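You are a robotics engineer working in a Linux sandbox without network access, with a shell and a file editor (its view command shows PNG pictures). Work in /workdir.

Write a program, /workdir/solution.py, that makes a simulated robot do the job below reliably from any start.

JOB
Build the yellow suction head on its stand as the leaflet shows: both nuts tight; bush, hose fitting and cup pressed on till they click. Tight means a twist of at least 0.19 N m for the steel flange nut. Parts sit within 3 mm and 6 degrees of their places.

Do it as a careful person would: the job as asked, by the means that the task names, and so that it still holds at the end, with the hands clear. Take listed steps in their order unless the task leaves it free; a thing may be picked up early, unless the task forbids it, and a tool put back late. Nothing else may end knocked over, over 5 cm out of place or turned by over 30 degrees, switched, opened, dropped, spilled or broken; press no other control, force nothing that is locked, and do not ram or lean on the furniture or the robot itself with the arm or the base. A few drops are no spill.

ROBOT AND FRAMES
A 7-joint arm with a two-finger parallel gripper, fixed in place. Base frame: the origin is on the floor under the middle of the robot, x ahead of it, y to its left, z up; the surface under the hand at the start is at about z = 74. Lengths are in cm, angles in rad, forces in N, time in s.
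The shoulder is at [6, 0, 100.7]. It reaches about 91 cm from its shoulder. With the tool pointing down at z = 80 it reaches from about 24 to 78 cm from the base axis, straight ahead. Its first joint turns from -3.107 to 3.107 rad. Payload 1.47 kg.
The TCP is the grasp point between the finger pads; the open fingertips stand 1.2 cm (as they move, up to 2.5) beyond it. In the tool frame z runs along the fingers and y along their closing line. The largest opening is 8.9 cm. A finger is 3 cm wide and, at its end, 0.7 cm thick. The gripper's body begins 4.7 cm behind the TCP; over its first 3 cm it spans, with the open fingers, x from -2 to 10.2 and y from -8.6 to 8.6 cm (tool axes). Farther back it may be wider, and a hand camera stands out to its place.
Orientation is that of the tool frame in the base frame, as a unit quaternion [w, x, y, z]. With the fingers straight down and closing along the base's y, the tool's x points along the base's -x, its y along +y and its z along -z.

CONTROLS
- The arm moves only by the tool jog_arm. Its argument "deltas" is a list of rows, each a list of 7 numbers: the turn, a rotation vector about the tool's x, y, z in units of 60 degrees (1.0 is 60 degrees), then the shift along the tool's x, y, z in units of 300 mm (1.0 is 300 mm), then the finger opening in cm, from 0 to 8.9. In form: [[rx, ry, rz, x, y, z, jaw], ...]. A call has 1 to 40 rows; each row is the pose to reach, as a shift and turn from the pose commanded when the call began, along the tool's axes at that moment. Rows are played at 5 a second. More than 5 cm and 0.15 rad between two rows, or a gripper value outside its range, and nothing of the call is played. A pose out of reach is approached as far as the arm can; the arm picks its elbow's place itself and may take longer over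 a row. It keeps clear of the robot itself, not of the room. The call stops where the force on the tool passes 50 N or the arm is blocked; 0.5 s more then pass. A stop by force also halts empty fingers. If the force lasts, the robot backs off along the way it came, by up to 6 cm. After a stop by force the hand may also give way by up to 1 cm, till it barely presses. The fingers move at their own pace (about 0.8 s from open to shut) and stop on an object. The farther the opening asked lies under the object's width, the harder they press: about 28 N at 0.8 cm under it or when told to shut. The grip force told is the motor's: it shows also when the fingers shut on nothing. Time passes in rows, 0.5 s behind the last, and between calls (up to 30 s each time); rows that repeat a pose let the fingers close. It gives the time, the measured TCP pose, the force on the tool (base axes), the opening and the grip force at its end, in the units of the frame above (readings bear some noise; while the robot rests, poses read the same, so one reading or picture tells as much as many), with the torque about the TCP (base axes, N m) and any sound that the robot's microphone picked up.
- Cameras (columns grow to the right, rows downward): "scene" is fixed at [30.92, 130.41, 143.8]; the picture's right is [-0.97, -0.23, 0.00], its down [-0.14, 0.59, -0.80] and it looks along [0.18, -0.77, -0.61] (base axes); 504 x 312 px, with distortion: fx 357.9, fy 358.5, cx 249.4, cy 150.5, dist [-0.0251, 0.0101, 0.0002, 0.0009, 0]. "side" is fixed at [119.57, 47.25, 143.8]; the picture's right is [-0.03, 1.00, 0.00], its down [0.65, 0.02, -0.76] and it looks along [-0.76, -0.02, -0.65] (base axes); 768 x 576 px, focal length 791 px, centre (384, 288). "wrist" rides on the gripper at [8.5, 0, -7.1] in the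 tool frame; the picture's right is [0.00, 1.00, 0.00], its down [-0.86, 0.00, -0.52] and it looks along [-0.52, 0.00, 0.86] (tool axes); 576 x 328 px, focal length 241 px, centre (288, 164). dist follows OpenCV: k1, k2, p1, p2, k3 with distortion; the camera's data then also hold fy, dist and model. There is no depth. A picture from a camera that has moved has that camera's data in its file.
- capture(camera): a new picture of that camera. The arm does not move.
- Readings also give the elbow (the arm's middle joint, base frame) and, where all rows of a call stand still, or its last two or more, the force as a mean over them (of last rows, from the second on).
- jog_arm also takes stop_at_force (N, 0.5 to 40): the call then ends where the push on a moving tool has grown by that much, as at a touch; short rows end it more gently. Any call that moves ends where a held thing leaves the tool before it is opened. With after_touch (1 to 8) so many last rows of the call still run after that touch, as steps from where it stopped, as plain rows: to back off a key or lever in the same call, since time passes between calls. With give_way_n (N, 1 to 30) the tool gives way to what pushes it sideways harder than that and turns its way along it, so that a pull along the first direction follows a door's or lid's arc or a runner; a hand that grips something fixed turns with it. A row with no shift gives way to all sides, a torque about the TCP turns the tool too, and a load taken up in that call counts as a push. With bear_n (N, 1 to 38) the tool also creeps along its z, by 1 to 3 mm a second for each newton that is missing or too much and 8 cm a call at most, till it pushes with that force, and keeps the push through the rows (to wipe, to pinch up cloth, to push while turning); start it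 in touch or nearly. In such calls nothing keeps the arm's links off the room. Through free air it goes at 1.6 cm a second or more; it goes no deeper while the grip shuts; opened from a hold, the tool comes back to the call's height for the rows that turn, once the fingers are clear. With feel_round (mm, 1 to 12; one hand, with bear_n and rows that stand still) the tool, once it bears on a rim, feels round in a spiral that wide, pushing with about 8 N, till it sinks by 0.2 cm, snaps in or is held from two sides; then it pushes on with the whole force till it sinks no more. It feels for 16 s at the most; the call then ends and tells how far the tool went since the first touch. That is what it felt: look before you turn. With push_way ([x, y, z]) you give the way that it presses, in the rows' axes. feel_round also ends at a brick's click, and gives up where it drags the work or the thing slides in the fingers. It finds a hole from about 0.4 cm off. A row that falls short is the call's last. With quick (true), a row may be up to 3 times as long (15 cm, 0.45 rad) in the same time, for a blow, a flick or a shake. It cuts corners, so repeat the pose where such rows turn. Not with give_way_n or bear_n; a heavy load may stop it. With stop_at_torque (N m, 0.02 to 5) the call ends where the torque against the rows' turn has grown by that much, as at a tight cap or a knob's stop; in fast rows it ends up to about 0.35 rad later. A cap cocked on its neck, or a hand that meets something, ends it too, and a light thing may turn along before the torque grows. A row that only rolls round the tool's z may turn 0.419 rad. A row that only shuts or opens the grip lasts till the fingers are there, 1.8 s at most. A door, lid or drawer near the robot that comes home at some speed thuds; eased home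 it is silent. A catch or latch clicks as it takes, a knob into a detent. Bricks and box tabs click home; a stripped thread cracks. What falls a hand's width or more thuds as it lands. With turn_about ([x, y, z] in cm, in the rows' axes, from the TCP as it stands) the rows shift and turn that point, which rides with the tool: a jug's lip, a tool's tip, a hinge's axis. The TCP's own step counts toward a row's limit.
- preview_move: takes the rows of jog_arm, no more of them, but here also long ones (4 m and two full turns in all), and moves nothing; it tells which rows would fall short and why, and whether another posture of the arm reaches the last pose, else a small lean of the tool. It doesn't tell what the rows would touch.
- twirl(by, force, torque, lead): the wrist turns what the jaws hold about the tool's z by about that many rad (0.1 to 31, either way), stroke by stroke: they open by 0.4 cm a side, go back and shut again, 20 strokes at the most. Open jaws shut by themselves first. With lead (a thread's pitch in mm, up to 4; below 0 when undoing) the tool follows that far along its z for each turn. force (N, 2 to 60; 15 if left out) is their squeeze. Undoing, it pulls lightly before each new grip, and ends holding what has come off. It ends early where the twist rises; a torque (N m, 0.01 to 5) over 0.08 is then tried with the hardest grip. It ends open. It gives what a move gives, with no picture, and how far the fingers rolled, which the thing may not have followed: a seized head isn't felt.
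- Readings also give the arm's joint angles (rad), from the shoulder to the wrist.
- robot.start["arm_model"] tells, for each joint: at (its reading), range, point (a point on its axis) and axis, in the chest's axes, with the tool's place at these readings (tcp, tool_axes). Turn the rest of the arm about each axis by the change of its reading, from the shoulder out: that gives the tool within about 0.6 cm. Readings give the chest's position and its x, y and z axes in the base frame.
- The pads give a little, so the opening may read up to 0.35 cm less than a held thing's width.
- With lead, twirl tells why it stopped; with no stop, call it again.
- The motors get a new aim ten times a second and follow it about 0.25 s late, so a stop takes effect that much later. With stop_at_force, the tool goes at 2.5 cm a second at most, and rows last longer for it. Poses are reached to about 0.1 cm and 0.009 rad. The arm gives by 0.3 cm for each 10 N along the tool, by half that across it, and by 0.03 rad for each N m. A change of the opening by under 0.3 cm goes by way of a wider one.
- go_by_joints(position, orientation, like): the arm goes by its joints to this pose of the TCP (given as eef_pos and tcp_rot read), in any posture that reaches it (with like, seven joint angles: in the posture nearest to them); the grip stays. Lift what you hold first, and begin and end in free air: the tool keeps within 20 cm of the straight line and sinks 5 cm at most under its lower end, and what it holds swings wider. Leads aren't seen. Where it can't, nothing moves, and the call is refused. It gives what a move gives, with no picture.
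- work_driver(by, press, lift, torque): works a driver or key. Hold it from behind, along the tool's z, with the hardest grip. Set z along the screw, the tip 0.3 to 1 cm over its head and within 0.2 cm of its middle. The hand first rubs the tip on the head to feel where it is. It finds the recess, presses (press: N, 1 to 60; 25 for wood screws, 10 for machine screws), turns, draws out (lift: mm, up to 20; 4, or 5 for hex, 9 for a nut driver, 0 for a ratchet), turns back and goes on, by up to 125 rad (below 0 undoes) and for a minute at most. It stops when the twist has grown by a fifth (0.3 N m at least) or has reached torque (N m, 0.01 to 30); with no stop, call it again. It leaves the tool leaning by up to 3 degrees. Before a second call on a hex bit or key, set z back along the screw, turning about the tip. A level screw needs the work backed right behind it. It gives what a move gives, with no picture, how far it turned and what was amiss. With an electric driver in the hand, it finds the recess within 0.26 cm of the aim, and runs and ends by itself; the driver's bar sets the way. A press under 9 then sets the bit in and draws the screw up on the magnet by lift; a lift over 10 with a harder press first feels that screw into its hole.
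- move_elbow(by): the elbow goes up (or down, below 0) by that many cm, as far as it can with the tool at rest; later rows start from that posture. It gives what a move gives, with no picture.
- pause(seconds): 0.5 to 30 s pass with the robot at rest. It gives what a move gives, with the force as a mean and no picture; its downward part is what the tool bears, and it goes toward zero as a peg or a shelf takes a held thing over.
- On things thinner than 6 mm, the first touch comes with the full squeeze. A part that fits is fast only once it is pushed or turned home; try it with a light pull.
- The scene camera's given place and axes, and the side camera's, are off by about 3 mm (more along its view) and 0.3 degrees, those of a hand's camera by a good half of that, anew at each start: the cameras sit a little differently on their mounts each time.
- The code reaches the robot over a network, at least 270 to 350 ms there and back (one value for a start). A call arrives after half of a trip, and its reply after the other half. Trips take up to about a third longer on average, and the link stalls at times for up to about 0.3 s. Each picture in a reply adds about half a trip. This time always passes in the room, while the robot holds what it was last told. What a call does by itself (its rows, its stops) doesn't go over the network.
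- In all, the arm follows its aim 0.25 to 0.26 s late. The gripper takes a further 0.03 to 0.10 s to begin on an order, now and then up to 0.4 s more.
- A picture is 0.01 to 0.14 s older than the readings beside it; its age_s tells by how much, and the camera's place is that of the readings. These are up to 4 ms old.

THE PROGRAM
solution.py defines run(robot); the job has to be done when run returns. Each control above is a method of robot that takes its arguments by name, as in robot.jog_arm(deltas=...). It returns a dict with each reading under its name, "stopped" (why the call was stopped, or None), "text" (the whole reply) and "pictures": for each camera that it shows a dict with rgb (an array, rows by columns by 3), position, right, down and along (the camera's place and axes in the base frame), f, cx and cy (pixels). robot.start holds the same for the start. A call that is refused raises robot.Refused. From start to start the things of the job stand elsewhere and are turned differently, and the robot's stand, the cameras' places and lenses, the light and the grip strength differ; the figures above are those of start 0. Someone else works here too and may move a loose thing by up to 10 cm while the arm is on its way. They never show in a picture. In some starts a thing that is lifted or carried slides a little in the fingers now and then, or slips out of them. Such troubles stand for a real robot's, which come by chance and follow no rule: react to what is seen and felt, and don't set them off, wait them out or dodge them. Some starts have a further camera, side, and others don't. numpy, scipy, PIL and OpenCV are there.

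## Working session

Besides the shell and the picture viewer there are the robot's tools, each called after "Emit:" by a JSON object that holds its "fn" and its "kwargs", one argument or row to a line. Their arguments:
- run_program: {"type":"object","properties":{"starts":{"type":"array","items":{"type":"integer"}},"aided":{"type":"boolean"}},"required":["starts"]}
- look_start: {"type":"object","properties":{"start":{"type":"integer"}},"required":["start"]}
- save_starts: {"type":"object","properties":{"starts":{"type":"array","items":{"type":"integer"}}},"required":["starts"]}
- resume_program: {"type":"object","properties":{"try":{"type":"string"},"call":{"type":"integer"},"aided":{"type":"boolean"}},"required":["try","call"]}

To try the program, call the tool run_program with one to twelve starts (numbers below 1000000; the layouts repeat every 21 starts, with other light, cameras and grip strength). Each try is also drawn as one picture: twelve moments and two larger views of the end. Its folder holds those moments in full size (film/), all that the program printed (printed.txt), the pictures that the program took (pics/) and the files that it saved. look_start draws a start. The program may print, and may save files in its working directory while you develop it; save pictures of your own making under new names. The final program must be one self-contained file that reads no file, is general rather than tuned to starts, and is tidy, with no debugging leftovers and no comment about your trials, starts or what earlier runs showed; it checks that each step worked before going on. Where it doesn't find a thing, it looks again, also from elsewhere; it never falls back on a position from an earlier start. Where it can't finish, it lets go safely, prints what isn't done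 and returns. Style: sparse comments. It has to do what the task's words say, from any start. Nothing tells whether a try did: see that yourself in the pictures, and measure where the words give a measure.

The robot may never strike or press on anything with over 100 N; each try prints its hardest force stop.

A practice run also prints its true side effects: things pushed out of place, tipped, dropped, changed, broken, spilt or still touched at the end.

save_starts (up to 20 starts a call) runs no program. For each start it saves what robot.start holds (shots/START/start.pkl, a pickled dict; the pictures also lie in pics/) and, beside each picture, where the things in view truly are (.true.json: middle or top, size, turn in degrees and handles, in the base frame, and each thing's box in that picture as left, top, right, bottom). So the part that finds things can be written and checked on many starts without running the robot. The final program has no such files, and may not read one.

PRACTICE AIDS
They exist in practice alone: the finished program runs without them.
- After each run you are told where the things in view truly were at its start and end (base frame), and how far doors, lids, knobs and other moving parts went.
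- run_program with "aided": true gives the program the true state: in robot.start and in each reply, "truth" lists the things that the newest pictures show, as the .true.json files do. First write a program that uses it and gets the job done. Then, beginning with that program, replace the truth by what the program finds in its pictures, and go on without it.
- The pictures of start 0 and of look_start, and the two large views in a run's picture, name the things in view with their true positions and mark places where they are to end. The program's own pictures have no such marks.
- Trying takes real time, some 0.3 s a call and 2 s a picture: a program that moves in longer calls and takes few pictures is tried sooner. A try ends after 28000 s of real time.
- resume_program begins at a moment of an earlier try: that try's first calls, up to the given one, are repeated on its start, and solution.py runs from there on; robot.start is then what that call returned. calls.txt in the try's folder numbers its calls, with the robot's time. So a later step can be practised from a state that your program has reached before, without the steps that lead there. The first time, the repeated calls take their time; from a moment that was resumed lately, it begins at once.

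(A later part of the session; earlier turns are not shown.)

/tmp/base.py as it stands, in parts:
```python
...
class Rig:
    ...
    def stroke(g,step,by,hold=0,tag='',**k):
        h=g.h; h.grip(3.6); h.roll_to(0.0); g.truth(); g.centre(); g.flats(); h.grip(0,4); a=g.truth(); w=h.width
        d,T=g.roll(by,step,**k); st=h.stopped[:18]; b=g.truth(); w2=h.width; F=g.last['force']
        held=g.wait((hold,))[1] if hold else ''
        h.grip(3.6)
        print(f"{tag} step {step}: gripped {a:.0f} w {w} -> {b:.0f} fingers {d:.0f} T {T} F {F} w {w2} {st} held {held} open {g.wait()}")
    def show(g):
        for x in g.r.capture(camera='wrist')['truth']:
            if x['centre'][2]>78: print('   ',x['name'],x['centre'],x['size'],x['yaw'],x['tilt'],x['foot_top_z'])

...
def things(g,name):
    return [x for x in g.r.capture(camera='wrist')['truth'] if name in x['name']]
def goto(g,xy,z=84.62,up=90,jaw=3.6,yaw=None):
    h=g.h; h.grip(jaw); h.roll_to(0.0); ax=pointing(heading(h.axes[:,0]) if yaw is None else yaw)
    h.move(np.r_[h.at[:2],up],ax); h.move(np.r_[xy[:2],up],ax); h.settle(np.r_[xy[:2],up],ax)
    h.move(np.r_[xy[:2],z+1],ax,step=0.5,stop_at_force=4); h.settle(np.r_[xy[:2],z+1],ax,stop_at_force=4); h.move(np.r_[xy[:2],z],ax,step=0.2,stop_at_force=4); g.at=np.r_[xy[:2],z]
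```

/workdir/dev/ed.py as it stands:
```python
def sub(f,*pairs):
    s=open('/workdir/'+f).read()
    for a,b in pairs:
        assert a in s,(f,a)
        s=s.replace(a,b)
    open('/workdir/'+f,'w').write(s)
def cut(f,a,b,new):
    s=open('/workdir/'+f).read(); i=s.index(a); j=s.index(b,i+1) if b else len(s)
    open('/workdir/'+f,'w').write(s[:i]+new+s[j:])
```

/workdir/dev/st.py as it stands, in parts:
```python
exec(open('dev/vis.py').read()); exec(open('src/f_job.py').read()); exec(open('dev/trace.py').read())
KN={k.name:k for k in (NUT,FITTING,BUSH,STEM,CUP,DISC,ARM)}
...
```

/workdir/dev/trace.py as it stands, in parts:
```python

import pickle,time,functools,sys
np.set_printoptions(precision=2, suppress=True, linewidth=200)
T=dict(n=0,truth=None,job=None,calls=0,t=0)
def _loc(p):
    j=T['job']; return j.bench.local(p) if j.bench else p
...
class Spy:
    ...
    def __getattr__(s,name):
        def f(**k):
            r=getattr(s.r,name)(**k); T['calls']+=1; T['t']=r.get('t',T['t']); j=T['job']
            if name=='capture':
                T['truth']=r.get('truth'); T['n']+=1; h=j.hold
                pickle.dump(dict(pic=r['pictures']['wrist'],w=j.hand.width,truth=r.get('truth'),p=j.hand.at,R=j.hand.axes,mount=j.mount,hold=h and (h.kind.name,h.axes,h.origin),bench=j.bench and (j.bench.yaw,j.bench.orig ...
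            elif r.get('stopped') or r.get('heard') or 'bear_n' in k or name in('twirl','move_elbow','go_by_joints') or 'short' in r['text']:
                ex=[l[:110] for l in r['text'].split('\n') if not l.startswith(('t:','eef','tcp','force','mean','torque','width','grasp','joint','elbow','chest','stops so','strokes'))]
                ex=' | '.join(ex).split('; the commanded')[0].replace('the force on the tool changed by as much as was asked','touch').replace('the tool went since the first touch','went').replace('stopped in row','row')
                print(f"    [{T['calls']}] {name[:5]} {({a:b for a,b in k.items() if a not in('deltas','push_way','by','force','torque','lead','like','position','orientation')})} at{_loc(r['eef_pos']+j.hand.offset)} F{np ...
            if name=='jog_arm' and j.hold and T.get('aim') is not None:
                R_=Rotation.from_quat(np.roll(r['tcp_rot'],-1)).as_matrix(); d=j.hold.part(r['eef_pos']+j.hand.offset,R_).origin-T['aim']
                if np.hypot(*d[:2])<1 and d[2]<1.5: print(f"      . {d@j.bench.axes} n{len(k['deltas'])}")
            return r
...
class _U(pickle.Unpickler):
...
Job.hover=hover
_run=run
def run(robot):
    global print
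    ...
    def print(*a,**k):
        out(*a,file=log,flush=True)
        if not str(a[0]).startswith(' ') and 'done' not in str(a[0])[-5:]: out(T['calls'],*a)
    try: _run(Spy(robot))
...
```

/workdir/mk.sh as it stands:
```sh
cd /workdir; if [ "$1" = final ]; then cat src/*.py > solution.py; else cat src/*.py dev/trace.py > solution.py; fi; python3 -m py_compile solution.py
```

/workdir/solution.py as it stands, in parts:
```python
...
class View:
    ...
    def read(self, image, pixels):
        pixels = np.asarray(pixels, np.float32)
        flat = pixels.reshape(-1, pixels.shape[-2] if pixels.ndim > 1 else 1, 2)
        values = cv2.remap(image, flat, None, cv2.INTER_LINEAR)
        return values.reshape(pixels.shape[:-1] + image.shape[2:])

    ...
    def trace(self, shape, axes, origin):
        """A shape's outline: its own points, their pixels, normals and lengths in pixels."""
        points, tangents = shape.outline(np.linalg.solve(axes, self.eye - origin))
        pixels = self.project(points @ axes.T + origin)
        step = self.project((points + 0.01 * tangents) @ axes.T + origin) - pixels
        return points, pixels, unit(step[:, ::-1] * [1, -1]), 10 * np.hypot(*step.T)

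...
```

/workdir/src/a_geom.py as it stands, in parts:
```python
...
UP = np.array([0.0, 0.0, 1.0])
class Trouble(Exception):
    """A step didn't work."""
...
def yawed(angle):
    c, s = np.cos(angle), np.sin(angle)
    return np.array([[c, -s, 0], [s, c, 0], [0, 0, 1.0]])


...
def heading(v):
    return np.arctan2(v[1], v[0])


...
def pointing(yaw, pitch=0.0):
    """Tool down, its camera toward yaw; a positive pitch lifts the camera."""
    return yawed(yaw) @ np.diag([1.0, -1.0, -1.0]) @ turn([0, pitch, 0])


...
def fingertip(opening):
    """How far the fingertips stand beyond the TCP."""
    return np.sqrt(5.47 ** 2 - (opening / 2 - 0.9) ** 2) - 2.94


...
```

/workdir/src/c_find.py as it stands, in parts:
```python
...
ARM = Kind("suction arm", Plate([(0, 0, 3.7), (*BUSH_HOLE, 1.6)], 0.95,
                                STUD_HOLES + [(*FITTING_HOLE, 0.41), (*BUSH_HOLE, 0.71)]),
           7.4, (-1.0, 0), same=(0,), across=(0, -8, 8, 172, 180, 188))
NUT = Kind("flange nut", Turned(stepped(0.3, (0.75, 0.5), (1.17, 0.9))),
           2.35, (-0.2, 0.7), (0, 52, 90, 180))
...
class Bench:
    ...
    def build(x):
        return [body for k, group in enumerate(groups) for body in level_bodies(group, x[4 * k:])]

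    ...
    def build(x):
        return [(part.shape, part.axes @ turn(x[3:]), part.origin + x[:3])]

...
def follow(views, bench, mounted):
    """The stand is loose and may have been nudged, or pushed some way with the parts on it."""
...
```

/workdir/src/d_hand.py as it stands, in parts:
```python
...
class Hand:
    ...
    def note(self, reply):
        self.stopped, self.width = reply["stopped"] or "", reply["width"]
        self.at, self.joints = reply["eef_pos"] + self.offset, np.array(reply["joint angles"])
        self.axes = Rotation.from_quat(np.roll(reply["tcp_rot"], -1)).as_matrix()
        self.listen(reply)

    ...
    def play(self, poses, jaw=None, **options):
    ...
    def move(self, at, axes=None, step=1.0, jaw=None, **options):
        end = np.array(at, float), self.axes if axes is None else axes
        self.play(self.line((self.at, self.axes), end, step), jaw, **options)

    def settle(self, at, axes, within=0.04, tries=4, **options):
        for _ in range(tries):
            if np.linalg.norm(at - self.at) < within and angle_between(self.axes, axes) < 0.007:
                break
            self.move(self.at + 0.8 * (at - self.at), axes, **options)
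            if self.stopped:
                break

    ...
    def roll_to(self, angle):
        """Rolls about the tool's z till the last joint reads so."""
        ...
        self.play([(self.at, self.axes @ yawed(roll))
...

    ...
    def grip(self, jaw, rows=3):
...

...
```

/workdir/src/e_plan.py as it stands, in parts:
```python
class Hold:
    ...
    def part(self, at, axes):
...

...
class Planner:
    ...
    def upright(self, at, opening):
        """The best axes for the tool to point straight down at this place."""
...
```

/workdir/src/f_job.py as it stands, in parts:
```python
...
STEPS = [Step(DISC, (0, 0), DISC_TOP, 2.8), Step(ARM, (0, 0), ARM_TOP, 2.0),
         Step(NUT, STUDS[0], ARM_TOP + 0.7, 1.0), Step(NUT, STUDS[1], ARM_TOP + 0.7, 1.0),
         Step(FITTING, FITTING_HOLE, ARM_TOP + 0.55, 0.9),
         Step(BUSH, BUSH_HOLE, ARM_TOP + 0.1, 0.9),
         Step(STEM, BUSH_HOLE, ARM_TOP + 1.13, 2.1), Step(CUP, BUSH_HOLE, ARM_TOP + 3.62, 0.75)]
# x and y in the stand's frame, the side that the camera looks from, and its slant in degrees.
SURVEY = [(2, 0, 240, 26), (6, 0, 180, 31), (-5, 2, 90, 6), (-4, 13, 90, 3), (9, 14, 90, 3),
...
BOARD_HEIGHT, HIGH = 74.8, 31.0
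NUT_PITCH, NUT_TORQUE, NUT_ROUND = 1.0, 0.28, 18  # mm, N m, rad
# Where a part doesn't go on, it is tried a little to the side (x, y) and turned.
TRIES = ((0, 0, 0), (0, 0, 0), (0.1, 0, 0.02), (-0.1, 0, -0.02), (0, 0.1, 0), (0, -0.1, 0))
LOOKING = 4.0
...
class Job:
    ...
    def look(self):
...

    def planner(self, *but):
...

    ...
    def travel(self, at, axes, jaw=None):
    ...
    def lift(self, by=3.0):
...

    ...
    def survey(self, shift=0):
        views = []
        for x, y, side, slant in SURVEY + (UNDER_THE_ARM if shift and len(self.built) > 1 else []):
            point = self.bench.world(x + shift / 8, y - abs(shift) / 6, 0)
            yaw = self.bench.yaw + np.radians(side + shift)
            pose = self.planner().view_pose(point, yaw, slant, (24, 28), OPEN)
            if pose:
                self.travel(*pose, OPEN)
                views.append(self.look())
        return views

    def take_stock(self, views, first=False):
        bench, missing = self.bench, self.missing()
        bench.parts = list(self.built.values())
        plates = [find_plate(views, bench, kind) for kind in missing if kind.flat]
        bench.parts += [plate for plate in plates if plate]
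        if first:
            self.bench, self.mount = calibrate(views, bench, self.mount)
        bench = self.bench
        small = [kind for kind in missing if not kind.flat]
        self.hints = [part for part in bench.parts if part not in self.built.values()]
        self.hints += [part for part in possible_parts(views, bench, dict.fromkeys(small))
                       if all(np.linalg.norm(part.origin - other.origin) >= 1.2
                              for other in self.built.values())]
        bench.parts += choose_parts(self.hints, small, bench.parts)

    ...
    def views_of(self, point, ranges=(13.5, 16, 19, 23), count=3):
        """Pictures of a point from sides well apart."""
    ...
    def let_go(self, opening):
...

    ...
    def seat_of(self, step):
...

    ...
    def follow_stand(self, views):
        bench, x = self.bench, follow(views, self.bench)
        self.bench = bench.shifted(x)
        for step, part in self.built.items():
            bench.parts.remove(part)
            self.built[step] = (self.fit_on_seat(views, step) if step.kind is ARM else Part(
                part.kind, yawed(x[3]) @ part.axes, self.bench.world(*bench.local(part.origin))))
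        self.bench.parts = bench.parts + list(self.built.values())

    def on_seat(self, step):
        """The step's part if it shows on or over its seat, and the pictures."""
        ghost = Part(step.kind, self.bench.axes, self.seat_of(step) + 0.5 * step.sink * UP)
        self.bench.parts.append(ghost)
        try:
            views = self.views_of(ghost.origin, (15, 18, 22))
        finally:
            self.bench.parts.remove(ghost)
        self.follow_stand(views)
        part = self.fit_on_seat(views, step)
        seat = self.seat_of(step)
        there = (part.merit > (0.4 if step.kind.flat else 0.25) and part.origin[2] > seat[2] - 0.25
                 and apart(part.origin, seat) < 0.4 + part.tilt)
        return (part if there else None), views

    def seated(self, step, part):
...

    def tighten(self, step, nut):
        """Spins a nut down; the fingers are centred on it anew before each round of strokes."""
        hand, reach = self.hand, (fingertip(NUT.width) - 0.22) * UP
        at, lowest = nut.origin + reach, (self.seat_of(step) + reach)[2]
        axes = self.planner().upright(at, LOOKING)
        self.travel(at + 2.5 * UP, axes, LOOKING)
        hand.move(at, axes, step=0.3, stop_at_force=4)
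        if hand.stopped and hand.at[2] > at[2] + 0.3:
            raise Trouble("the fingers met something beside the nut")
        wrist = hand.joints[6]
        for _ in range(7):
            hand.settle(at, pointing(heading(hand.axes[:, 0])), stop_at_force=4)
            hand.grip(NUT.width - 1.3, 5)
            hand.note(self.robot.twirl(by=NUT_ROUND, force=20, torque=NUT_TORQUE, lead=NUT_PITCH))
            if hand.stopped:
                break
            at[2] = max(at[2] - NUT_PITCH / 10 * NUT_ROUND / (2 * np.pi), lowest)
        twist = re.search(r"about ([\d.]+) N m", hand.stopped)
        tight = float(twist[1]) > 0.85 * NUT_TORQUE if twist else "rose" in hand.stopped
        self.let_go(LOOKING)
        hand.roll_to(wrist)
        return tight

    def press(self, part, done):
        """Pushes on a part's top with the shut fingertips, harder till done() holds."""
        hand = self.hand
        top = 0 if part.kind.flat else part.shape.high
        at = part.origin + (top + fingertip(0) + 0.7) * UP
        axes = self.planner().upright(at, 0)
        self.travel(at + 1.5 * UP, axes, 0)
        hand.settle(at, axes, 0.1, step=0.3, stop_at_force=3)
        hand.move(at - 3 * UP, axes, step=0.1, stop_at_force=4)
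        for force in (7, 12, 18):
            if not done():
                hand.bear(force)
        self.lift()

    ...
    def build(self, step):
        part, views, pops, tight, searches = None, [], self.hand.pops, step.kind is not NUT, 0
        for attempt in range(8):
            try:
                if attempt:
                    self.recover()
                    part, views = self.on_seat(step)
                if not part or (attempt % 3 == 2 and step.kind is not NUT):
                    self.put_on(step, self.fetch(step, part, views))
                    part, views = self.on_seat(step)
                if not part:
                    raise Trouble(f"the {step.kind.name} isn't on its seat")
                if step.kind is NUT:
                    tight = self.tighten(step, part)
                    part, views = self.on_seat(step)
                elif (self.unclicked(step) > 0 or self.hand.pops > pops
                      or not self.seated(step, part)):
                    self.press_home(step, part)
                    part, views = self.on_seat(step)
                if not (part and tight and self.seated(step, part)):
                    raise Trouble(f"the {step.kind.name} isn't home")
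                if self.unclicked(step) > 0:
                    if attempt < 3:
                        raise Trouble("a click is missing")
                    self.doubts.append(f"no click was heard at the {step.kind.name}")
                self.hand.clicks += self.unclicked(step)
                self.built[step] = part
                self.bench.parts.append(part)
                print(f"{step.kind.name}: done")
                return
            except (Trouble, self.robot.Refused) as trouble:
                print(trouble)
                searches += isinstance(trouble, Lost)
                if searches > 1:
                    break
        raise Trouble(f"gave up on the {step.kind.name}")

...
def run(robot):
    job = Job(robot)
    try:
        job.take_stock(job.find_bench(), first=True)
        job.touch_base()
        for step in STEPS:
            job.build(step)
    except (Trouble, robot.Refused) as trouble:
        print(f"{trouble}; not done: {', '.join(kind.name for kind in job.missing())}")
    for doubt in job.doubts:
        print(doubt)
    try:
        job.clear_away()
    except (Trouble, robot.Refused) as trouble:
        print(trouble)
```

```bash
cd /workdir; cat > /tmp/edit4.py <<'EOF'
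exec(open('dev/ed.py').read())
sub('src/c_find.py',('< WIDE:','< 0.33:'))
sub('src/d_hand.py',('''        self.stopped, self.width = reply["stopped"] or "", reply["width"]
''','''        self.stopped, self.width = reply["stopped"] or "", reply["width"]
        self.twist = reply["torque"][2]
'''))
sub('src/f_job.py',
('''NUT_PITCH, NUT_TORQUE, NUT_ROUND = 1.0, 0.28, 18  # mm, N m, rad
''','''NUT_PITCH, NUT_ROUND = 1.0, 18  # mm, rad
SNUG, TIGHT, AIMED_TWIST = 0.08, 0.22, 0.25  # N m
'''),
('''                views.append(self.look())
        return views

    def take_stock''','''                views.append(self.look())
        if not views:
            raise Trouble("the camera can't be brought over the stand")
        return views

    def take_stock'''),
('''        bench, x = self.bench, follow(views, self.bench)
''','''        bench = self.bench
        x = follow(views, bench, [part for part in self.built.values() if part.kind is ARM])
'''),
('''            views = self.views_of(ghost.origin, (15, 18, 22))
''','''            views = self.views_of(ghost.origin, (15, 18, 22)) or self.survey()
'''),
('''        part, views, pops, tight, searches = None, [], self.hand.pops, step.kind is not NUT, 0
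''','''        part, views, pops, snug, searches = None, [], self.hand.pops, step.kind is not NUT, 0
'''),
('''                    tight = self.tighten(step, part)
''','''                    snug = self.spin_down(step, part)
'''),
('if not (part and tight and self.seated','if not (part and snug and self.seated'),
('''                print(f"{step.kind.name}: done")
''','''                print(f"{step.kind.name}: in place")
'''),
('''            job.build(step)
    except (Trouble, robot.Refused) as trouble:
''','''            job.build(step)
            if step is NUT_STEPS[-1]:
                job.tighten_nuts()
    except Exception as trouble:
'''),
('''# x and y in the stand's frame, the side''','''NUT_STEPS = [step for step in STEPS if step.kind is NUT]
# x and y in the stand's frame, the side'''),
)
cut('src/f_job.py','    def tighten(self, step, nut):','    def press(self, part, done):','''    def straddle(self, nut):
        """Brings the open fingers down on either side of a nut."""
        hand, at = self.hand, nut.origin + NUT_REACH * UP
        axes = self.planner().upright(at, LOOKING)
        self.travel(at + 2.5 * UP, axes, LOOKING)
        hand.move(at, axes, step=0.3, stop_at_force=4)
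        if hand.stopped and hand.at[2] > at[2] + 0.3:
            raise Trouble("the fingers met something beside the nut")
        return at, axes

    def spin_down(self, step, nut):
        """Runs a nut down till it is snug; the fingers are centred anew for each round."""
        hand, lowest = self.hand, self.seat_of(step)[2] + NUT_REACH
        at, _ = self.straddle(nut)
        wrist = hand.joints[6]
        for _ in range(5):
            hand.settle(at, pointing(heading(hand.axes[:, 0])), stop_at_force=4)
            hand.grip(NUT.width - 1.3, 5)
            hand.note(self.robot.twirl(by=NUT_ROUND, force=20, torque=SNUG, lead=NUT_PITCH))
            if hand.stopped:
                break
            at[2] = max(at[2] - NUT_PITCH / 10 * NUT_ROUND / (2 * np.pi), lowest)
        snug = "twist" in hand.stopped
        self.let_go(LOOKING)
        hand.roll_to(wrist)
        return snug

    def tighten(self, nut):
        """Turns a nut in short, slow strokes, and tells whether it bore the twist at rest."""
        hand = self.hand
        at, axes = self.straddle(nut)
        for _ in range(6):
            hand.settle(at, axes, stop_at_force=4)
            hand.grip(NUT.width - 1.3, 5)
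            hand.play([(hand.at, hand.axes @ yawed(0.035 * k)) for k in range(1, 25)],
                      stop_at_torque=max(AIMED_TWIST - hand.twist, 0.05))
            tight = hand.twist >= TIGHT and hand.width > NUT.width - 0.3
            hand.grip(LOOKING, 4)
            if tight:
                break
            hand.move(at, axes, stop_at_force=4)
        self.lift()
        return tight

    def tighten_nuts(self):
        """Goes to and fro between the nuts, since drawing one down can ease the other."""
        held = 0
        for step in NUT_STEPS[::-1] * 4:
            try:
                tight = self.tighten(self.built[step])
                if not tight:
                    self.spin_down(step, self.built[step])
                nut, _ = self.on_seat(step)
                held = held + 1 if tight and nut and self.seated(step, nut) else 0
            except (Trouble, self.robot.Refused) as trouble:
                print(trouble)
                held = 0
                self.lift()
            if held == 3:
                print("both nuts: tight")
                return
        self.doubts.append("not done: a nut didn't bear the full twist")

''')
sub('src/f_job.py',('''SNUG, TIGHT''','''NUT_REACH = fingertip(NUT.width) - 0.22  # The TCP's height over a nut that is turned.
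SNUG, TIGHT'''))
sub('dev/trace.py',("'done' not in str(a[0])[-5:]","not str(a[0]).endswith(('in place','nuts: tight'))"),
("_run=run\n",'''def _nuts(j):
    t=j.robot.r.capture(camera='wrist').get('truth') or []
    st=[x for x in t if x['name']=='flange stand']
    if not st: return ''
    return [(round((x['yaw']-st[0]['yaw']+180)%360-180)) for x in sorted((x for x in t if 'nut' in x['name'] and x['centre'][2]>81),key=lambda x:_loc(np.array(x['centre']))[1])]
def _sum(*a):
    import builtins; builtins.print(*a); print('  ',*a)
_tighten=Job.tighten
def tighten(j,nut):
    T['str']=[]; a=_nuts(j); r=_tighten(j,nut); _sum('T',f"{_loc(nut.origin)[1]:+.0f}",r,' '.join(T.pop('str')),a,_nuts(j)); return r
Job.tighten=tighten
_spin=Job.spin_down
def spin(j,*a):
    T['tw']=[]; r=_spin(j,*a); _sum('S',r,T.pop('tw'),_nuts(j)); return r
Job.spin_down=spin
_clear=Job.clear_away
def clear(j): _clear(j); _sum('end',_nuts(j))
Job.clear_away=clear
NUTS_ONLY=False
if NUTS_ONLY:
    _b2=Job.build; Job.build=lambda j,s:_b2(j,s) if STEPS.index(s)<4 else None
_run=run
'''),
("            if name=='jog_arm' and j.hold and","""            if 'stop_at_torque' in k and 'str' in T: T['str'].append(f"({0.25-k['stop_at_torque']:.2f} r{(re.findall('row ([0-9]+)',r['stopped'] or '') or ['-'])[0]} {r['torque'][2]:.2f} w{r['width']} g{r['grasp_force']:.0f})")
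            if name=='twirl' and 'tw' in T: T['tw'].append(round(float(re.findall('rolled: ([-0-9.]+)',r['text'])[0]),1))
            if name=='jog_arm' and j.hold and"""),
("import pickle,time","import re,pickle,time"))
EOF
python3 /tmp/edit4.py; grep -n "re\.\(search\|find\|match\)" src/*.py; sed -i '/^import re$/d' src/a_geom.py; sh mk.sh; awk 'length>100' src/*.py; python3 -m pyflakes solution.py 2>/dev/null | head
```

```text
(no output)
```

Emit:
{"fn": "run_program", "kwargs": {
  "starts": [406,407],
  "aided": true
}}

```text
start 406: the program ran to its end; ended at 3137 s after 1261 calls; force stops 0; side effects: none; picture: runs/054_start406/film.png
truly, at the start (base frame, cm): flange disc middle [43.5, 29.4, 75.2], turned -35.0 degrees; suction arm middle [21.8, 57.6, 76.1], turned 45.0 degrees; cup stem middle [49.1, 42.0, 76.9], turned 102.0 degrees; steel flange nut middle [23.5, 46.8, 75.5], turned -45.0 degrees; steel flange nut middle [27.7, 42.6, 75.5], turned -45.0 degrees; guide bush middle [48.2, 35.2, 75.8], turned -97.0 degrees; hose fitting middle [53.5, 44.9, 75.4], turned 124.0 degrees; suction cup middle [31.9, 38.3, 75.9], turned -45.0 degrees; flange stand middle [35.3, 47.7, 78.7], turned -45.0 degrees; suction head board middle [34.6, 45.3, 75.5], turned -45.0 degrees; riser block middle [50.3, 21.7, 75.4], turned -43.0 degrees
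truly, at the end (base frame, cm): flange disc middle [32.4, 50.9, 80.2], turned -45.0 degrees; suction arm middle [35.6, 47.5, 81.1], turned -46.0 degrees; cup stem middle [40.4, 42.7, 82.7], turned 76.0 degrees; steel flange nut middle [30.5, 49.1, 82.3], turned -50.0 degrees; steel flange nut middle [34.1, 52.6, 82.3], turned -50.0 degrees; guide bush middle [40.4, 42.7, 81.7], turned -162.0 degrees; hose fitting middle [37.1, 46.0, 82.1], turned -32.0 degrees; suction cup middle [40.4, 42.7, 85.2], turned -91.0 degrees; flange stand middle [35.5, 47.7, 78.7], turned -45.0 degrees; suction head board middle [34.8, 45.2, 75.5], turned -45.0 degrees; grey spacer middle [56.8, 54.5, 74.8], turned -45.0 degrees; riser block middle [50.3, 21.7, 75.4], turned -43.0 degrees; metal card middle [62.0, 53.8, 74.3], turned -45.0 degrees; metal card middle [62.1, 53.8, 74.2], turned -45.0 degrees; metal card middle [62.1, 53.7, 74.0], turned -45.0 degrees; grey spacer middle [61.0, 58.7, 74.8], turned -45.0 degrees
45 the flange disc has left the fingers
52 looking for the flange disc
89 the flange disc has left the fingers
96 looking for the flange disc
S True [18.0, 18.0, 1.5] [23]
S True [18.0, 18.0, 1.8] [23, 15]
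T +3 False (-0.06 r20 -0.05 w2.33 g28) (0.00 r3 -0.07 w2.28 g28) (0.12 r2 -0.14 w2.28 g28) (-0.06 r3 -0.10 w2.29 g28) (-0.03 r3 -0.05 w2.31 g28) (-0.01 r3 0.03 w2.29 g28) [23, 15] [23, -4]
S True [0.0] [23, -4]
T -2 False (-0.01 r15 -0.06 w2.29 g28) (0.06 r2 -0.03 w2.37 g28) (-0.01 r19 -0.02 w2.3 g28) (-0.01 r3 0.01 w2.32 g28) (-0.01 r2 -0.05 w2.33 g28) (-0.06 r3 -0.03 w2.3 g28) [23, -4] [-2, -4]
S True [0.0] [-2, -4]
T +3 False (0.00 r3 -0.04 w2.26 g28) (-0.04 r3 -0.04 w2.32 g28) (-0.02 r3 -0.05 w2.26 g28) (0.07 r3 -0.19 w2.28 g27) (-0.06 r4 -0.03 w2.33 g28) (-0.08 r4 -0.02 w2.29 g28) [-2, -4] [-2, -5]
S True [0.0] [-2, -5]
T -2 False (0.04 r2 -0.11 w2.25 g27) (-0.03 r3 -0.08 w2.31 g28) (0.05 r3 -0.05 w2.33 g28) (0.01 r3 -0.11 w2.3 g27) (0.08 r2 -0.08 w2.25 g28) (0.03 r2 -0.12 w2.29 g28) [-2, -5] [-2, -5]
S True [0.0] [-3, -5]
T +3 False (0.02 r3 -0.03 w2.27 g27) (-0.04 r4 0.07 w2.33 g28) (0.01 r3 -0.09 w2.3 g28) (-0.06 r4 0.02 w2.34 g28) (-0.01 r3 -0.05 w2.28 g28) (-0.09 r4 -0.04 w2.34 g28) [-3, -5] [-3, -6]
S True [0.0] [-2, -5]
T -2 False (0.10 r2 -0.13 w2.25 g28) (0.03 r3 0.01 w2.27 g28) (-0.03 r3 -0.07 w2.35 g28) (0.11 r2 -0.13 w2.29 g27) (0.04 r3 -0.08 w2.32 g28) (0.14 r3 -0.06 w2.26 g27) [-2, -5] [-3, -5]
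S True [0.0] [-3, -5]
T +3 False (-0.10 r4 -0.01 w2.33 g28) (-0.08 r4 -0.01 w2.32 g29) (-0.06 r4 -0.09 w2.32 g28) (0.00 r3 -0.04 w2.27 g28) (-0.06 r4 -0.05 w2.34 g28) (-0.01 r4 -0.09 w2.27 g28) [-3, -5] [-3, -6]
S True [0.0] [-3, -5]
T -2 True (0.07 r2 -0.08 w2.26 g28) (-0.01 r3 -0.11 w2.34 g28) (0.08 r2 -0.11 w2.27 g28) (-0.01 r3 -0.08 w2.33 g28) (-0.06 r- 0.28 w2.38 g28) [-3, -5] [-5, -5]
787 the hose fitting has left the fingers
794 looking for the hose fitting
837 the hose fitting has left the fingers
844 looking for the hose fitting
913 the guide bush has left the fingers
920 looking for the guide bush
956 the guide bush has left the fingers
964 looking for the guide bush
1027 the guide bush has left the fingers
1034 looking for the guide bush
1134 the grip on the cup stem failed
1233 not done: a nut didn't bear the full twist
end [-5, -5]

start 407: the program ran to its end; ended at 2230 s after 885 calls; force stops 0; side effects: none; picture: runs/054_start407/film.png
truly, at the start (base frame, cm): flange disc middle [43.3, 32.0, 75.2], turned 131.0 degrees; suction arm middle [21.8, 57.6, 76.1], turned 45.0 degrees; cup stem middle [34.3, 59.1, 76.9], turned 134.0 degrees; steel flange nut middle [38.8, 56.4, 75.0], turned -71.0 degrees; steel flange nut middle [53.8, 45.1, 74.7], turned 86.0 degrees; guide bush middle [27.4, 44.8, 75.8], turned 56.0 degrees; hose fitting middle [53.7, 34.9, 76.2], turned 122.0 degrees; suction cup middle [49.2, 50.6, 75.1], turned 18.0 degrees; flange stand middle [35.3, 47.7, 78.7], turned -45.0 degrees; suction head leaflet middle [4.1, 73.8, 85.1], turned -44.0 degrees; suction head board middle [34.6, 45.3, 75.5], turned -45.0 degrees
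truly, at the end (base frame, cm): flange disc middle [32.0, 51.1, 80.2], turned 134.0 degrees; suction arm middle [35.3, 47.7, 81.1], turned -46.0 degrees; cup stem middle [40.1, 42.8, 82.7], turned 136.0 degrees; steel flange nut middle [33.8, 52.8, 82.3], turned 11.0 degrees; steel flange nut middle [30.2, 49.3, 82.3], turned 77.0 degrees; guide bush middle [40.1, 42.8, 81.7], turned 137.0 degrees; hose fitting middle [36.8, 46.2, 82.1], turned 155.0 degrees; suction cup middle [40.1, 42.8, 85.2], turned 17.0 degrees; flange stand middle [35.1, 47.8, 78.7], turned -46.0 degrees; suction head board middle [34.5, 45.3, 75.5], turned -45.0 degrees; grey spacer middle [56.8, 54.5, 74.8], turned -45.0 degrees; riser block middle [50.3, 21.7, 75.4], turned -43.0 degrees; metal card middle [62.0, 53.8, 74.3], turned -45.0 degrees; metal card middle [62.1, 53.8, 74.2], turned -45.0 degrees; metal card middle [62.1, 53.7, 74.0], turned -45.0 degrees; grey spacer middle [61.0, 58.7, 74.8], turned -45.0 degrees
38 the flange disc isn't where it was
45 looking for the flange disc
S True [18.0, 18.0, 1.5] [144]
S True [18.0, 16.6, 2.3] [144, 87]
T +2 True (0.00 r20 -0.03 w2.3 g22) (-0.03 r3 0.02 w2.33 g22) (-0.01 r3 -0.01 w2.31 g22) (-0.06 r- 0.21 w2.36 g22) (-0.10 r- 0.14 w2.32 g22) (-0.14 r- 0.24 w2.3 g22) [144, 87] [143, 62]
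T -2 False (0.01 r6 -0.04 w2.31 g22) (-0.01 r6 -0.10 w2.31 g22) (-0.04 r7 -0.02 w2.32 g22) (-0.03 r8 -0.04 w2.32 g22) (0.03 r8 -0.09 w2.29 g22) (-0.01 r8 -0.03 w2.31 g22) [143, 62] [130, 62]
S True [0.0] [131, 62]
T +2 True (-0.08 r- 0.21 w2.32 g22) (-0.01 r7 -0.01 w2.28 g22) (-0.01 r7 0.03 w2.34 g22) (-0.08 r- 0.23 w2.3 g22) [131, 62] [131, 60]
T -2 False (-0.01 r7 -0.06 w2.31 g22) (-0.02 r8 0.00 w2.34 g22) (-0.08 r- 0.09 w2.29 g22) (-0.05 r- 0.11 w2.26 g22) (-0.04 r- 0.07 w2.32 g22) (0.03 r9 -0.04 w2.29 g22) [131, 60] [127, 60]
S True [0.0] [127, 60]
T +2 False (-0.01 r7 -0.03 w2.32 g22) (-0.06 r- 0.14 w2.3 g21) (-0.10 r- 0.12 w2.29 g22) (-0.02 r8 -0.01 w2.35 g22) (0.01 r8 0.03 w2.32 g22) (0.05 r8 -0.12 w2.29 g22) [127, 60] [127, 58]
S True [0.0] [127, 58]
T -2 False (-0.01 r9 0.01 w2.3 g22) (-0.01 r9 -0.06 w2.34 g22) (-0.05 r- 0.05 w2.32 g22) (-0.02 r10 -0.05 w2.32 g22) (0.00 r10 -0.07 w2.26 g22) (-0.09 r- -0.02 w2.31 g22) [127, 58] [125, 58]
S True [0.2] [125, 58]
T +2 False (-0.08 r- 0.16 w2.3 g22) (-0.06 r- 0.13 w2.28 g22) (-0.06 r- 0.11 w2.3 g22) (-0.02 r9 0.01 w2.29 g22) (-0.08 r- 0.09 w2.32 g22) (0.01 r- 0.06 w2.28 g22) [125, 58] [125, 55]
S True [0.2] [125, 56]
T -2 False (-0.05 r- -0.04 w2.34 g22) (-0.04 r- 0.02 w2.28 g22) (-0.07 r- -0.02 w2.32 g22) (-0.02 r12 -0.06 w2.32 g22) (0.02 r12 -0.01 w2.32 g22) (-0.08 r- -0.04 w2.34 g22) [125, 56] [123, 57]
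S True [0.3] [123, 57]
858 not done: a nut didn't bear the full twist
end [123, 57]
```

```bash
cd /workdir; grep "stop_at_torque\|row [0-9]*.*\(twist\|torque\)" runs/054_start407/log.txt | head -3 | cut -c1-260; grep -h "twirl" runs/054_start407/log.txt | cut -c1-200 | sed -n '3p;7p'
```

```text
    [256] jog_a {'stop_at_torque': 0.25} at[-0.1   2.45  9.83] F[-0.6  1.   0.2] w2.3 row 20: the torque grew by the amount asked 
    [260] jog_a {'stop_at_torque': 0.28} at[-0.04  2.46  9.82] F[-0.3 -0.3 -0.5] w2.33 row 3: the torque grew by the amount asked 
    [265] jog_a {'stop_at_torque': 0.26} at[-0.04  2.5   9.81] F[ 0.8  0.3 -0.1] w2.31 row 3: the torque grew by the amount asked 
    [182] twirl {} at[-0.12 -2.42  9.96] F[ 0.12 -0.09  0.09] w3.54 fingers rolled: 1.501 | stopped: the twist at the wrist rose to the torque asked for 
    [334] twirl {} at[-0.03 -2.48  9.76] F[-0.04  0.25 -0.22] w3.65 fingers rolled: 0.035 | stopped: the twist at the wrist rose to the torque asked for 
```

```bash
cd /workdir; cat > /tmp/edit5.py <<'EOF'
exec(open('dev/ed.py').read())
cut('src/f_job.py','    def tighten(self, nut):','    def tighten_nuts(self):','''    def tighten(self, nut):
        """Turns a nut in short, slow strokes, and tells whether it stood up to the twist."""
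        hand = self.hand
        at, axes = self.straddle(nut)
        for twist in TWISTS:
            hand.move(at, axes, stop_at_force=4)
            hand.settle(at, axes, stop_at_force=4)
            hand.grip(NUT.width - 1.3, 5)
            hand.play([(hand.at, hand.axes @ yawed(0.035 * k)) for k in range(1, 25)],
                      stop_at_torque=twist + max(-hand.twist, 0))
            tight = "torque" in hand.stopped and hand.width > NUT.width - 0.3
            hand.grip(LOOKING, 4)
            if tight:
                break
        self.lift()
        return tight

''')
sub('src/f_job.py',('''SNUG, TIGHT, AIMED_TWIST = 0.08, 0.22, 0.25  # N m
''','''SNUG = 0.08  # N m
TWISTS = (0.32, 0.32, 0.27, 0.25, 0.24, 0.24, 0.24)  # A weak grip slips before the first ones.
'''))
sub('dev/trace.py',("""f"({0.25-k['stop_at_torque']:.2f} r{(re.findall('row ([0-9]+)',r['stopped'] or '') or ['-'])[0]} {r['torque'][2]:.2f} w{r['width']} g{r['grasp_force']:.0f})")""",
"""(f"g{r['grasp_force']:.0f} " if not T['str'] else '')+f"{k['stop_at_torque']:.2f}r{(re.findall('row ([0-9]+)',r['stopped'] or '') or ['-'])[0]}")"""),
("if not str(a[0]).startswith(' ') and","if not str(a[0]).startswith((' ','looking for')) and"))
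EOF
python3 /tmp/edit5.py; sh mk.sh; awk 'length>100' src/*.py; sed -i 's/^NUTS_ONLY=False/NUTS_ONLY=True/' solution.py
```

```text
(no output)
```

Emit:
{"fn": "run_program", "kwargs": {
  "starts": [407,401,404,302],
  "aided": true
}}

```text
start 407: the program ran to its end; ended at 1049 s after 331 calls; force stops 0; side effects: none; picture: runs/055_start407/film.png
truly, at the start (base frame, cm): flange disc middle [43.3, 32.0, 75.2], turned 131.0 degrees; suction arm middle [21.8, 57.6, 76.1], turned 45.0 degrees; cup stem middle [34.3, 59.1, 76.9], turned 134.0 degrees; steel flange nut middle [38.8, 56.4, 75.0], turned -71.0 degrees; steel flange nut middle [53.8, 45.1, 74.7], turned 86.0 degrees; guide bush middle [27.4, 44.8, 75.8], turned 56.0 degrees; hose fitting middle [53.7, 34.9, 76.2], turned 122.0 degrees; suction cup middle [49.2, 50.6, 75.1], turned 18.0 degrees; flange stand middle [35.3, 47.7, 78.7], turned -45.0 degrees; suction head leaflet middle [4.1, 73.8, 85.1], turned -44.0 degrees; suction head board middle [34.6, 45.3, 75.5], turned -45.0 degrees
truly, at the end (base frame, cm): flange disc middle [32.1, 50.9, 80.2], turned 135.0 degrees; suction arm middle [35.5, 47.6, 81.1], turned -45.0 degrees; cup stem middle [34.3, 59.0, 76.9], turned 134.0 degrees; steel flange nut middle [33.9, 52.6, 82.3], turned 13.0 degrees; steel flange nut middle [30.3, 49.1, 82.3], turned 82.0 degrees; guide bush middle [27.4, 44.8, 75.8], turned 56.0 degrees; hose fitting middle [53.6, 34.8, 76.2], turned 121.0 degrees; suction cup middle [49.2, 50.6, 75.1], turned 18.0 degrees; flange stand middle [35.3, 47.7, 78.7], turned -45.0 degrees; suction head board middle [34.6, 45.2, 75.5], turned -45.0 degrees; grey spacer middle [56.8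, 54.5, 74.8], turned -45.0 degrees; riser block middle [50.3, 21.7, 75.4], turned -43.0 degrees; metal card middle [62.0, 53.8, 74.3], turned -45.0 degrees; metal card middle [62.1, 53.8, 74.2], turned -45.0 degrees; metal card middle [62.1, 53.7, 74.0], turned -45.0 degrees; grey spacer middle [61.0, 58.7, 74.8], turned -45.0 degrees
S True [18.0, 18.0, 1.5] [140]
S True [18.0, 16.2, 2.7] [140, 76]
T +2 True g22 0.32r- 0.38r- 0.38r- 0.28r6 [140, 76] [140, 61]
T -3 True g22 0.32r- 0.41r- 0.27r9 [140, 61] [127, 61]
T +2 True g22 0.36r- 0.36r- 0.30r- 0.33r- 0.24r8 [127, 61] [127, 58]
end [127, 58]

start 401: the program ran to its end; ended at 1084 s after 340 calls; force stops 0; side effects: none; picture: runs/055_start401/film.png
truly, at the start (base frame, cm): flange disc middle [50.5, 29.4, 75.2], turned -35.0 degrees; suction arm middle [28.9, 57.6, 76.1], turned 45.0 degrees; cup stem middle [62.3, 40.9, 76.1], turned 20.0 degrees; steel flange nut middle [45.0, 55.7, 75.5], turned -43.0 degrees; steel flange nut middle [52.6, 54.1, 74.7], turned 7.0 degrees; guide bush middle [42.4, 31.7, 75.8], turned -128.0 degrees; hose fitting middle [52.0, 40.0, 76.2], turned -104.0 degrees; suction cup middle [34.9, 40.6, 75.9], turned -79.0 degrees; riser block middle [57.4, 21.7, 75.4], turned -43.0 degrees
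truly, at the end (base frame, cm): flange disc middle [39.3, 50.9, 80.2], turned -45.0 degrees; suction arm middle [42.5, 47.6, 81.1], turned -46.0 degrees; cup stem middle [62.3, 40.9, 76.1], turned 20.0 degrees; steel flange nut middle [41.0, 52.7, 82.3], turned -34.0 degrees; steel flange nut middle [37.4, 49.2, 82.3], turned -20.0 degrees; guide bush middle [42.4, 31.7, 75.8], turned -128.0 degrees; hose fitting middle [52.0, 40.0, 76.2], turned -104.0 degrees; suction cup middle [34.9, 40.6, 75.9], turned -80.0 degrees; flange stand middle [42.4, 47.7, 78.7], turned -45.0 degrees; suction head board middle [41.7, 45.3, 75.5], turned -45.0 degrees; grey spacer middle [63.9, 54.6, 74.8], turned -45.0 degrees; riser block middle [57.4, 21.7, 75.4], turned -43.0 degrees; metal card middle [69.1, 53.8, 74.3], turned -45.0 degrees; metal card middle [69.1, 53.8, 74.2], turned -45.0 degrees; metal card middle [69.1, 53.8, 74.1], turned -46.0 degrees; metal card middle [69.1, 53.7, 74.0], turned -45.0 degrees
S True [18.0, 18.0, 2.0] [37]
S True [18.0, 18.0, 1.6] [43, 35]
T +2 True g25 0.32r- 0.32r- 0.27r13 [43, 35] [43, 13]
T -3 True g25 0.32r- 0.32r- 0.35r- 0.31r- 0.30r7 [43, 13] [25, 13]
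T +2 True g25 0.32r- 0.32r- 0.27r14 [25, 13] [25, 11]
end [25, 11]

start 404: the program ran to its end; ended at 1110 s after 324 calls; force stops 0; side effects: none; picture: runs/055_start404/film.png
truly, at the start (base frame, cm): flange disc middle [54.1, 18.8, 75.2], turned -35.0 degrees; suction arm middle [32.4, 47.0, 76.1], turned 45.0 degrees; cup stem middle [53.3, 27.2, 76.9], turned -127.0 degrees; steel flange nut middle [30.3, 35.6, 75.5], turned -28.0 degrees; steel flange nut middle [45.9, 23.6, 75.5], turned -60.0 degrees; guide bush middle [42.2, 27.8, 75.8], turned -175.0 degrees; hose fitting middle [51.3, 44.0, 75.4], turned -115.0 degrees; suction cup middle [64.8, 28.5, 75.9], turned -14.0 degrees; riser block middle [60.9, 11.1, 75.4], turned -43.0 degrees; jig plate middle [75.9, 5.1, 77.1], turned -45.0 degrees; card jig board middle [75.7, 4.3, 75.1], turned -45.0 degrees; brass clamp nut middle [81.2, -10.0, 75.5], turned -45.0 degrees; end stop middle [85.2, -6.0, 75.8], turned -50.0 degrees
truly, at the end (base frame, cm): flange disc middle [42.7, 40.5, 80.2], turned -45.0 degrees; suction arm middle [46.1, 37.0, 81.1], turned -46.0 degrees; cup stem middle [53.3, 27.2, 76.9], turned -128.0 degrees; steel flange nut middle [44.5, 42.1, 82.3], turned -70.0 degrees; steel flange nut middle [41.0, 38.6, 82.3], turned -60.0 degrees; guide bush middle [42.2, 27.8, 75.8], turned -175.0 degrees; hose fitting middle [51.3, 44.0, 75.4], turned -115.0 degrees; suction cup middle [64.8, 28.4, 75.9], turned -14.0 degrees; flange stand middle [45.9, 37.2, 78.7], turned -45.0 degrees; suction head board middle [45.3, 34.7, 75.5], turned -45.0 degrees; grey spacer middle [67.4, 43.9, 74.8], turned -45.0 degrees; riser block middle [60.9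, 11.1, 75.4], turned -43.0 degrees; metal card middle [72.6, 43.2, 74.3], turned -45.0 degrees; metal card middle [72.7, 43.2, 74.2], turned -45.0 degrees; metal card middle [72.7, 43.2, 74.1], turned -46.0 degrees; metal card middle [72.7, 43.1, 74.0], turned -45.0 degrees
39 the flange disc isn't where it was
S True [18.0, 18.0, 1.5] [5]
S True [18.0, 16.2, 3.5] [5, 1]
T +3 True g28 0.37r- 0.32r5 [5, 1] [5, -22]
T -2 True g28 0.32r- 0.32r- 0.27r3 [5, -22] [-15, -22]
T +3 True g28 0.46r- 0.40r- 0.34r7 [-15, -22] [-15, -25]
end [-15, -25]

start 302: the program ran to its end; ended at 1275 s after 404 calls; force stops 0; side effects: none; picture: runs/055_start302/film.png
truly, at the start (base frame, cm): flange disc middle [43.3, 32.0, 75.2], turned 131.0 degrees; suction arm middle [21.8, 57.6, 76.1], turned 45.0 degrees; cup stem middle [34.3, 59.1, 76.9], turned 134.0 degrees; steel flange nut middle [38.8, 56.4, 75.0], turned -71.0 degrees; steel flange nut middle [53.8, 45.1, 74.7], turned 86.0 degrees; guide bush middle [27.4, 44.8, 75.8], turned 56.0 degrees; hose fitting middle [53.7, 34.9, 76.2], turned 122.0 degrees; suction cup middle [49.2, 50.6, 75.1], turned 18.0 degrees; riser block middle [50.3, 21.7, 75.4], turned -43.0 degrees; jig plate middle [65.3, 15.7, 77.1], turned -45.0 degrees; card jig board middle [65.0, 14.9, 75.1], turned -45.0 degrees; brass clamp nut middle [70.6, 0.6, 75.5], turned -45.0 degrees; end stop middle [74.6, 4.6, 75.8], turned -50.0 degrees
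truly, at the end (base frame, cm): flange disc middle [32.0, 50.9, 80.2], turned 135.0 degrees; suction arm middle [35.4, 47.6, 81.1], turned -45.0 degrees; cup stem middle [34.3, 59.0, 76.9], turned 134.0 degrees; steel flange nut middle [33.8, 52.7, 82.3], turned 16.0 degrees; steel flange nut middle [30.3, 49.2, 82.3], turned 63.0 degrees; guide bush middle [27.4, 44.8, 75.8], turned 56.0 degrees; hose fitting middle [53.6, 34.8, 76.2], turned 121.0 degrees; suction cup middle [49.2, 50.6, 75.1], turned 18.0 degrees; flange stand middle [35.2, 47.7, 78.7], turned -45.0 degrees; suction head board middle [34.6, 45.3, 75.5], turned -45.0 degrees; grey spacer middle [56.8, 54.5, 74.8], turned -45.0 degrees; riser block middle [50.3, 21.7, 75.4], turned -43.0 degrees; metal card middle [62.0, 53.8, 74.3], turned -45.0 degrees; metal card middle [62.1, 53.8, 74.2], turned -45.0 degrees; metal card middle [62.1, 53.7, 74.0], turned -45.0 degrees; grey spacer middle [61.0, 58.7, 74.8], turned -45.0 degrees
39 the flange disc isn't where it was
S True [18.0, 18.0, 2.5] [110]
S True [18.0, 16.6, 2.4] [110, 90]
T +2 True g23 0.32r- 0.34r- 0.31r- 0.33r- 0.29r6 [110, 90] [110, 64]
T -3 True g23 0.32r- 0.32r- 0.27r- 0.25r- 0.24r- 0.24r- 0.24r19 [110, 64] [108, 64]
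T +2 True g23 0.41r- 0.42r- 0.31r24 [108, 64] [108, 61]
end [108, 61]
```

```bash
cd /workdir; tail -4 runs/055_start302/calls.txt; grep "on_seat" runs/055_start302/log.txt | cut -c1-190; for r in 407 401 404; do grep "on_seat" runs/055_start$r/log.txt | tail -1 | cut -c1-190; done
cp /tmp/base.py solution.py; cat >> solution.py <<'EOF'
def run(robot):
    g=Rig(robot); h=g.h; g.show()
    ns=sorted((x['centre'] for x in things(g,'nut') if x['centre'][2]>81),key=lambda c:c[1])
    goto(g,np.array(ns[0]),up=92,yaw=np.radians(45))
    for k in range(3): g.stroke(0.035,0.84)
    g.stroke(0.035,0.84,tag='bear',bear_n=15)
    g.stroke(0.035,0.84)
    goto(g,np.array(ns[1]),yaw=np.radians(45)); g.stroke(0.035,0.5)
EOF
```

```text
401 1267.2 s capture
402 1270.4 s jog_arm
403 1274.3 s jog_arm
404 1274.6 s capture
  [47 151s] on_seat v19 <disc [ 0.03 -0.02  5.25] t1 m0.45> NONE o[32.05 50.88 74.74] arm  cpu1
  [101 308s] on_seat v37 <disc [ 0.01 -0.07  5.79] t1 m0.53 e[-0.09 -0.08 -0.08] tt0> off[ 0.01 -0.07 -0.01] o[32.05 50.88 74.74] arm  cpu1
  [134 384s] on_seat v45 < arm [ 0.08 -0.05  6.91] t3 m0.69 e[-0.02 -0.1  -0.09] tt3> off[ 0.08 -0.05  0.11] o[32.05 50.88 74.74] arm  cpu3
  [164 452s] on_seat v53 < nut [-0.01 -2.51  8.09] t2 m0.55 e[-0.03  0.01 -0.07] tt0> off[-0.01 -0.01  0.59] o[32.05 50.88 74.74] arm < arm [ 0.07 -0.04  7.03] t5 m0.63 e[-0.04 -0.08 -0.11] 
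  [193 664s] on_seat v56 < nut [-0.03 -2.52  7.52] t2 m0.54 e[-0.05 -0.08 -0.04] tt0> off[-0.03 -0.02  0.02] o[32.05 50.88 74.74] arm < arm [0.   0.03 6.77] t0 m0.64 e[ 0.02  0.   -0.09] tt0
  [226 740s] on_seat v64 < nut [-0.04  2.49  8.13] t2 m0.56 e[-0.01 -0.02 -0.04] tt0> off[-0.04 -0.01  0.63] o[32.05 50.88 74.74] arm < arm [-0.01  0.04  6.77] t0 m0.57 e[-0.09 -0.08 -0.09] 
  [252 934s] on_seat v67 < nut [-0.01  2.45  7.54] t3 m0.54 e[-0.02 -0.07 -0.02] tt0> off[-0.01 -0.05  0.04] o[32.05 50.88 74.74] arm < arm [0.02 0.02 6.78] t0 m0.59 e[-0.08 -0.02 -0.08] tt0
  [295 1042s] on_seat v70 < nut [-0.03  2.46  7.51] t1 m0.55 e[-0.03 -0.05 -0.05] tt0> off[-0.03 -0.04  0.01] o[32.05 50.88 74.74] arm < arm [-0.01  0.    6.75] t1 m0.59 e[-0.01 -0.01 -0.1 ]
  [360 1190s] on_seat v73 < nut [-0.02 -2.52  7.52] t2 m0.54 e[-0.05 -0.08 -0.04] tt0> off[-0.02 -0.02  0.02] o[32.05 50.88 74.74] arm < arm [0.02 0.03 6.78] t0 m0.60 e[ 0.01 -0.03 -0.09] tt
  [393 1267s] on_seat v76 < nut [-0.01  2.47  7.53] t3 m0.53 e[-0.01 -0.06 -0.03] tt0> off[-0.01 -0.03  0.03] o[32.05 50.88 74.74] arm < arm [0.   0.04 6.76] t0 m0.60 e[-0.   -0.02 -0.1 ] tt
  [320 1039s] on_seat v59 < nut [0.04 2.49 7.5 ] t0 m0.58 e[-0.08 -0.   -0.06] tt0> off[ 0.04 -0.01 -0.  ] o[32.04 50.86 74.74] arm < arm [0.07 0.08 6.78] t0 m0.61 e[-0.06 -0.08 -0.08] tt0> 
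  [329 1076s] on_seat v59 < nut [0.03 2.53 7.51] t1 m0.54 e[-0.    0.01 -0.06] tt0> off[0.03 0.03 0.01] o[39.19 50.94 74.73] arm < arm [0.04 0.07 6.79] t0 m0.59 e[ 0.05 -0.01 -0.08] tt0> cpu
  [313 1102s] on_seat v76 < nut [0.05 2.54 7.51] t1 m0.55 e[ 0.07  0.04 -0.11] tt0> off[0.05 0.04 0.01] o[42.74 40.38 74.68] arm < arm [0.04 0.15 6.79] t0 m0.61 e[ 0.05  0.09 -0.13] tt0> cpu
```

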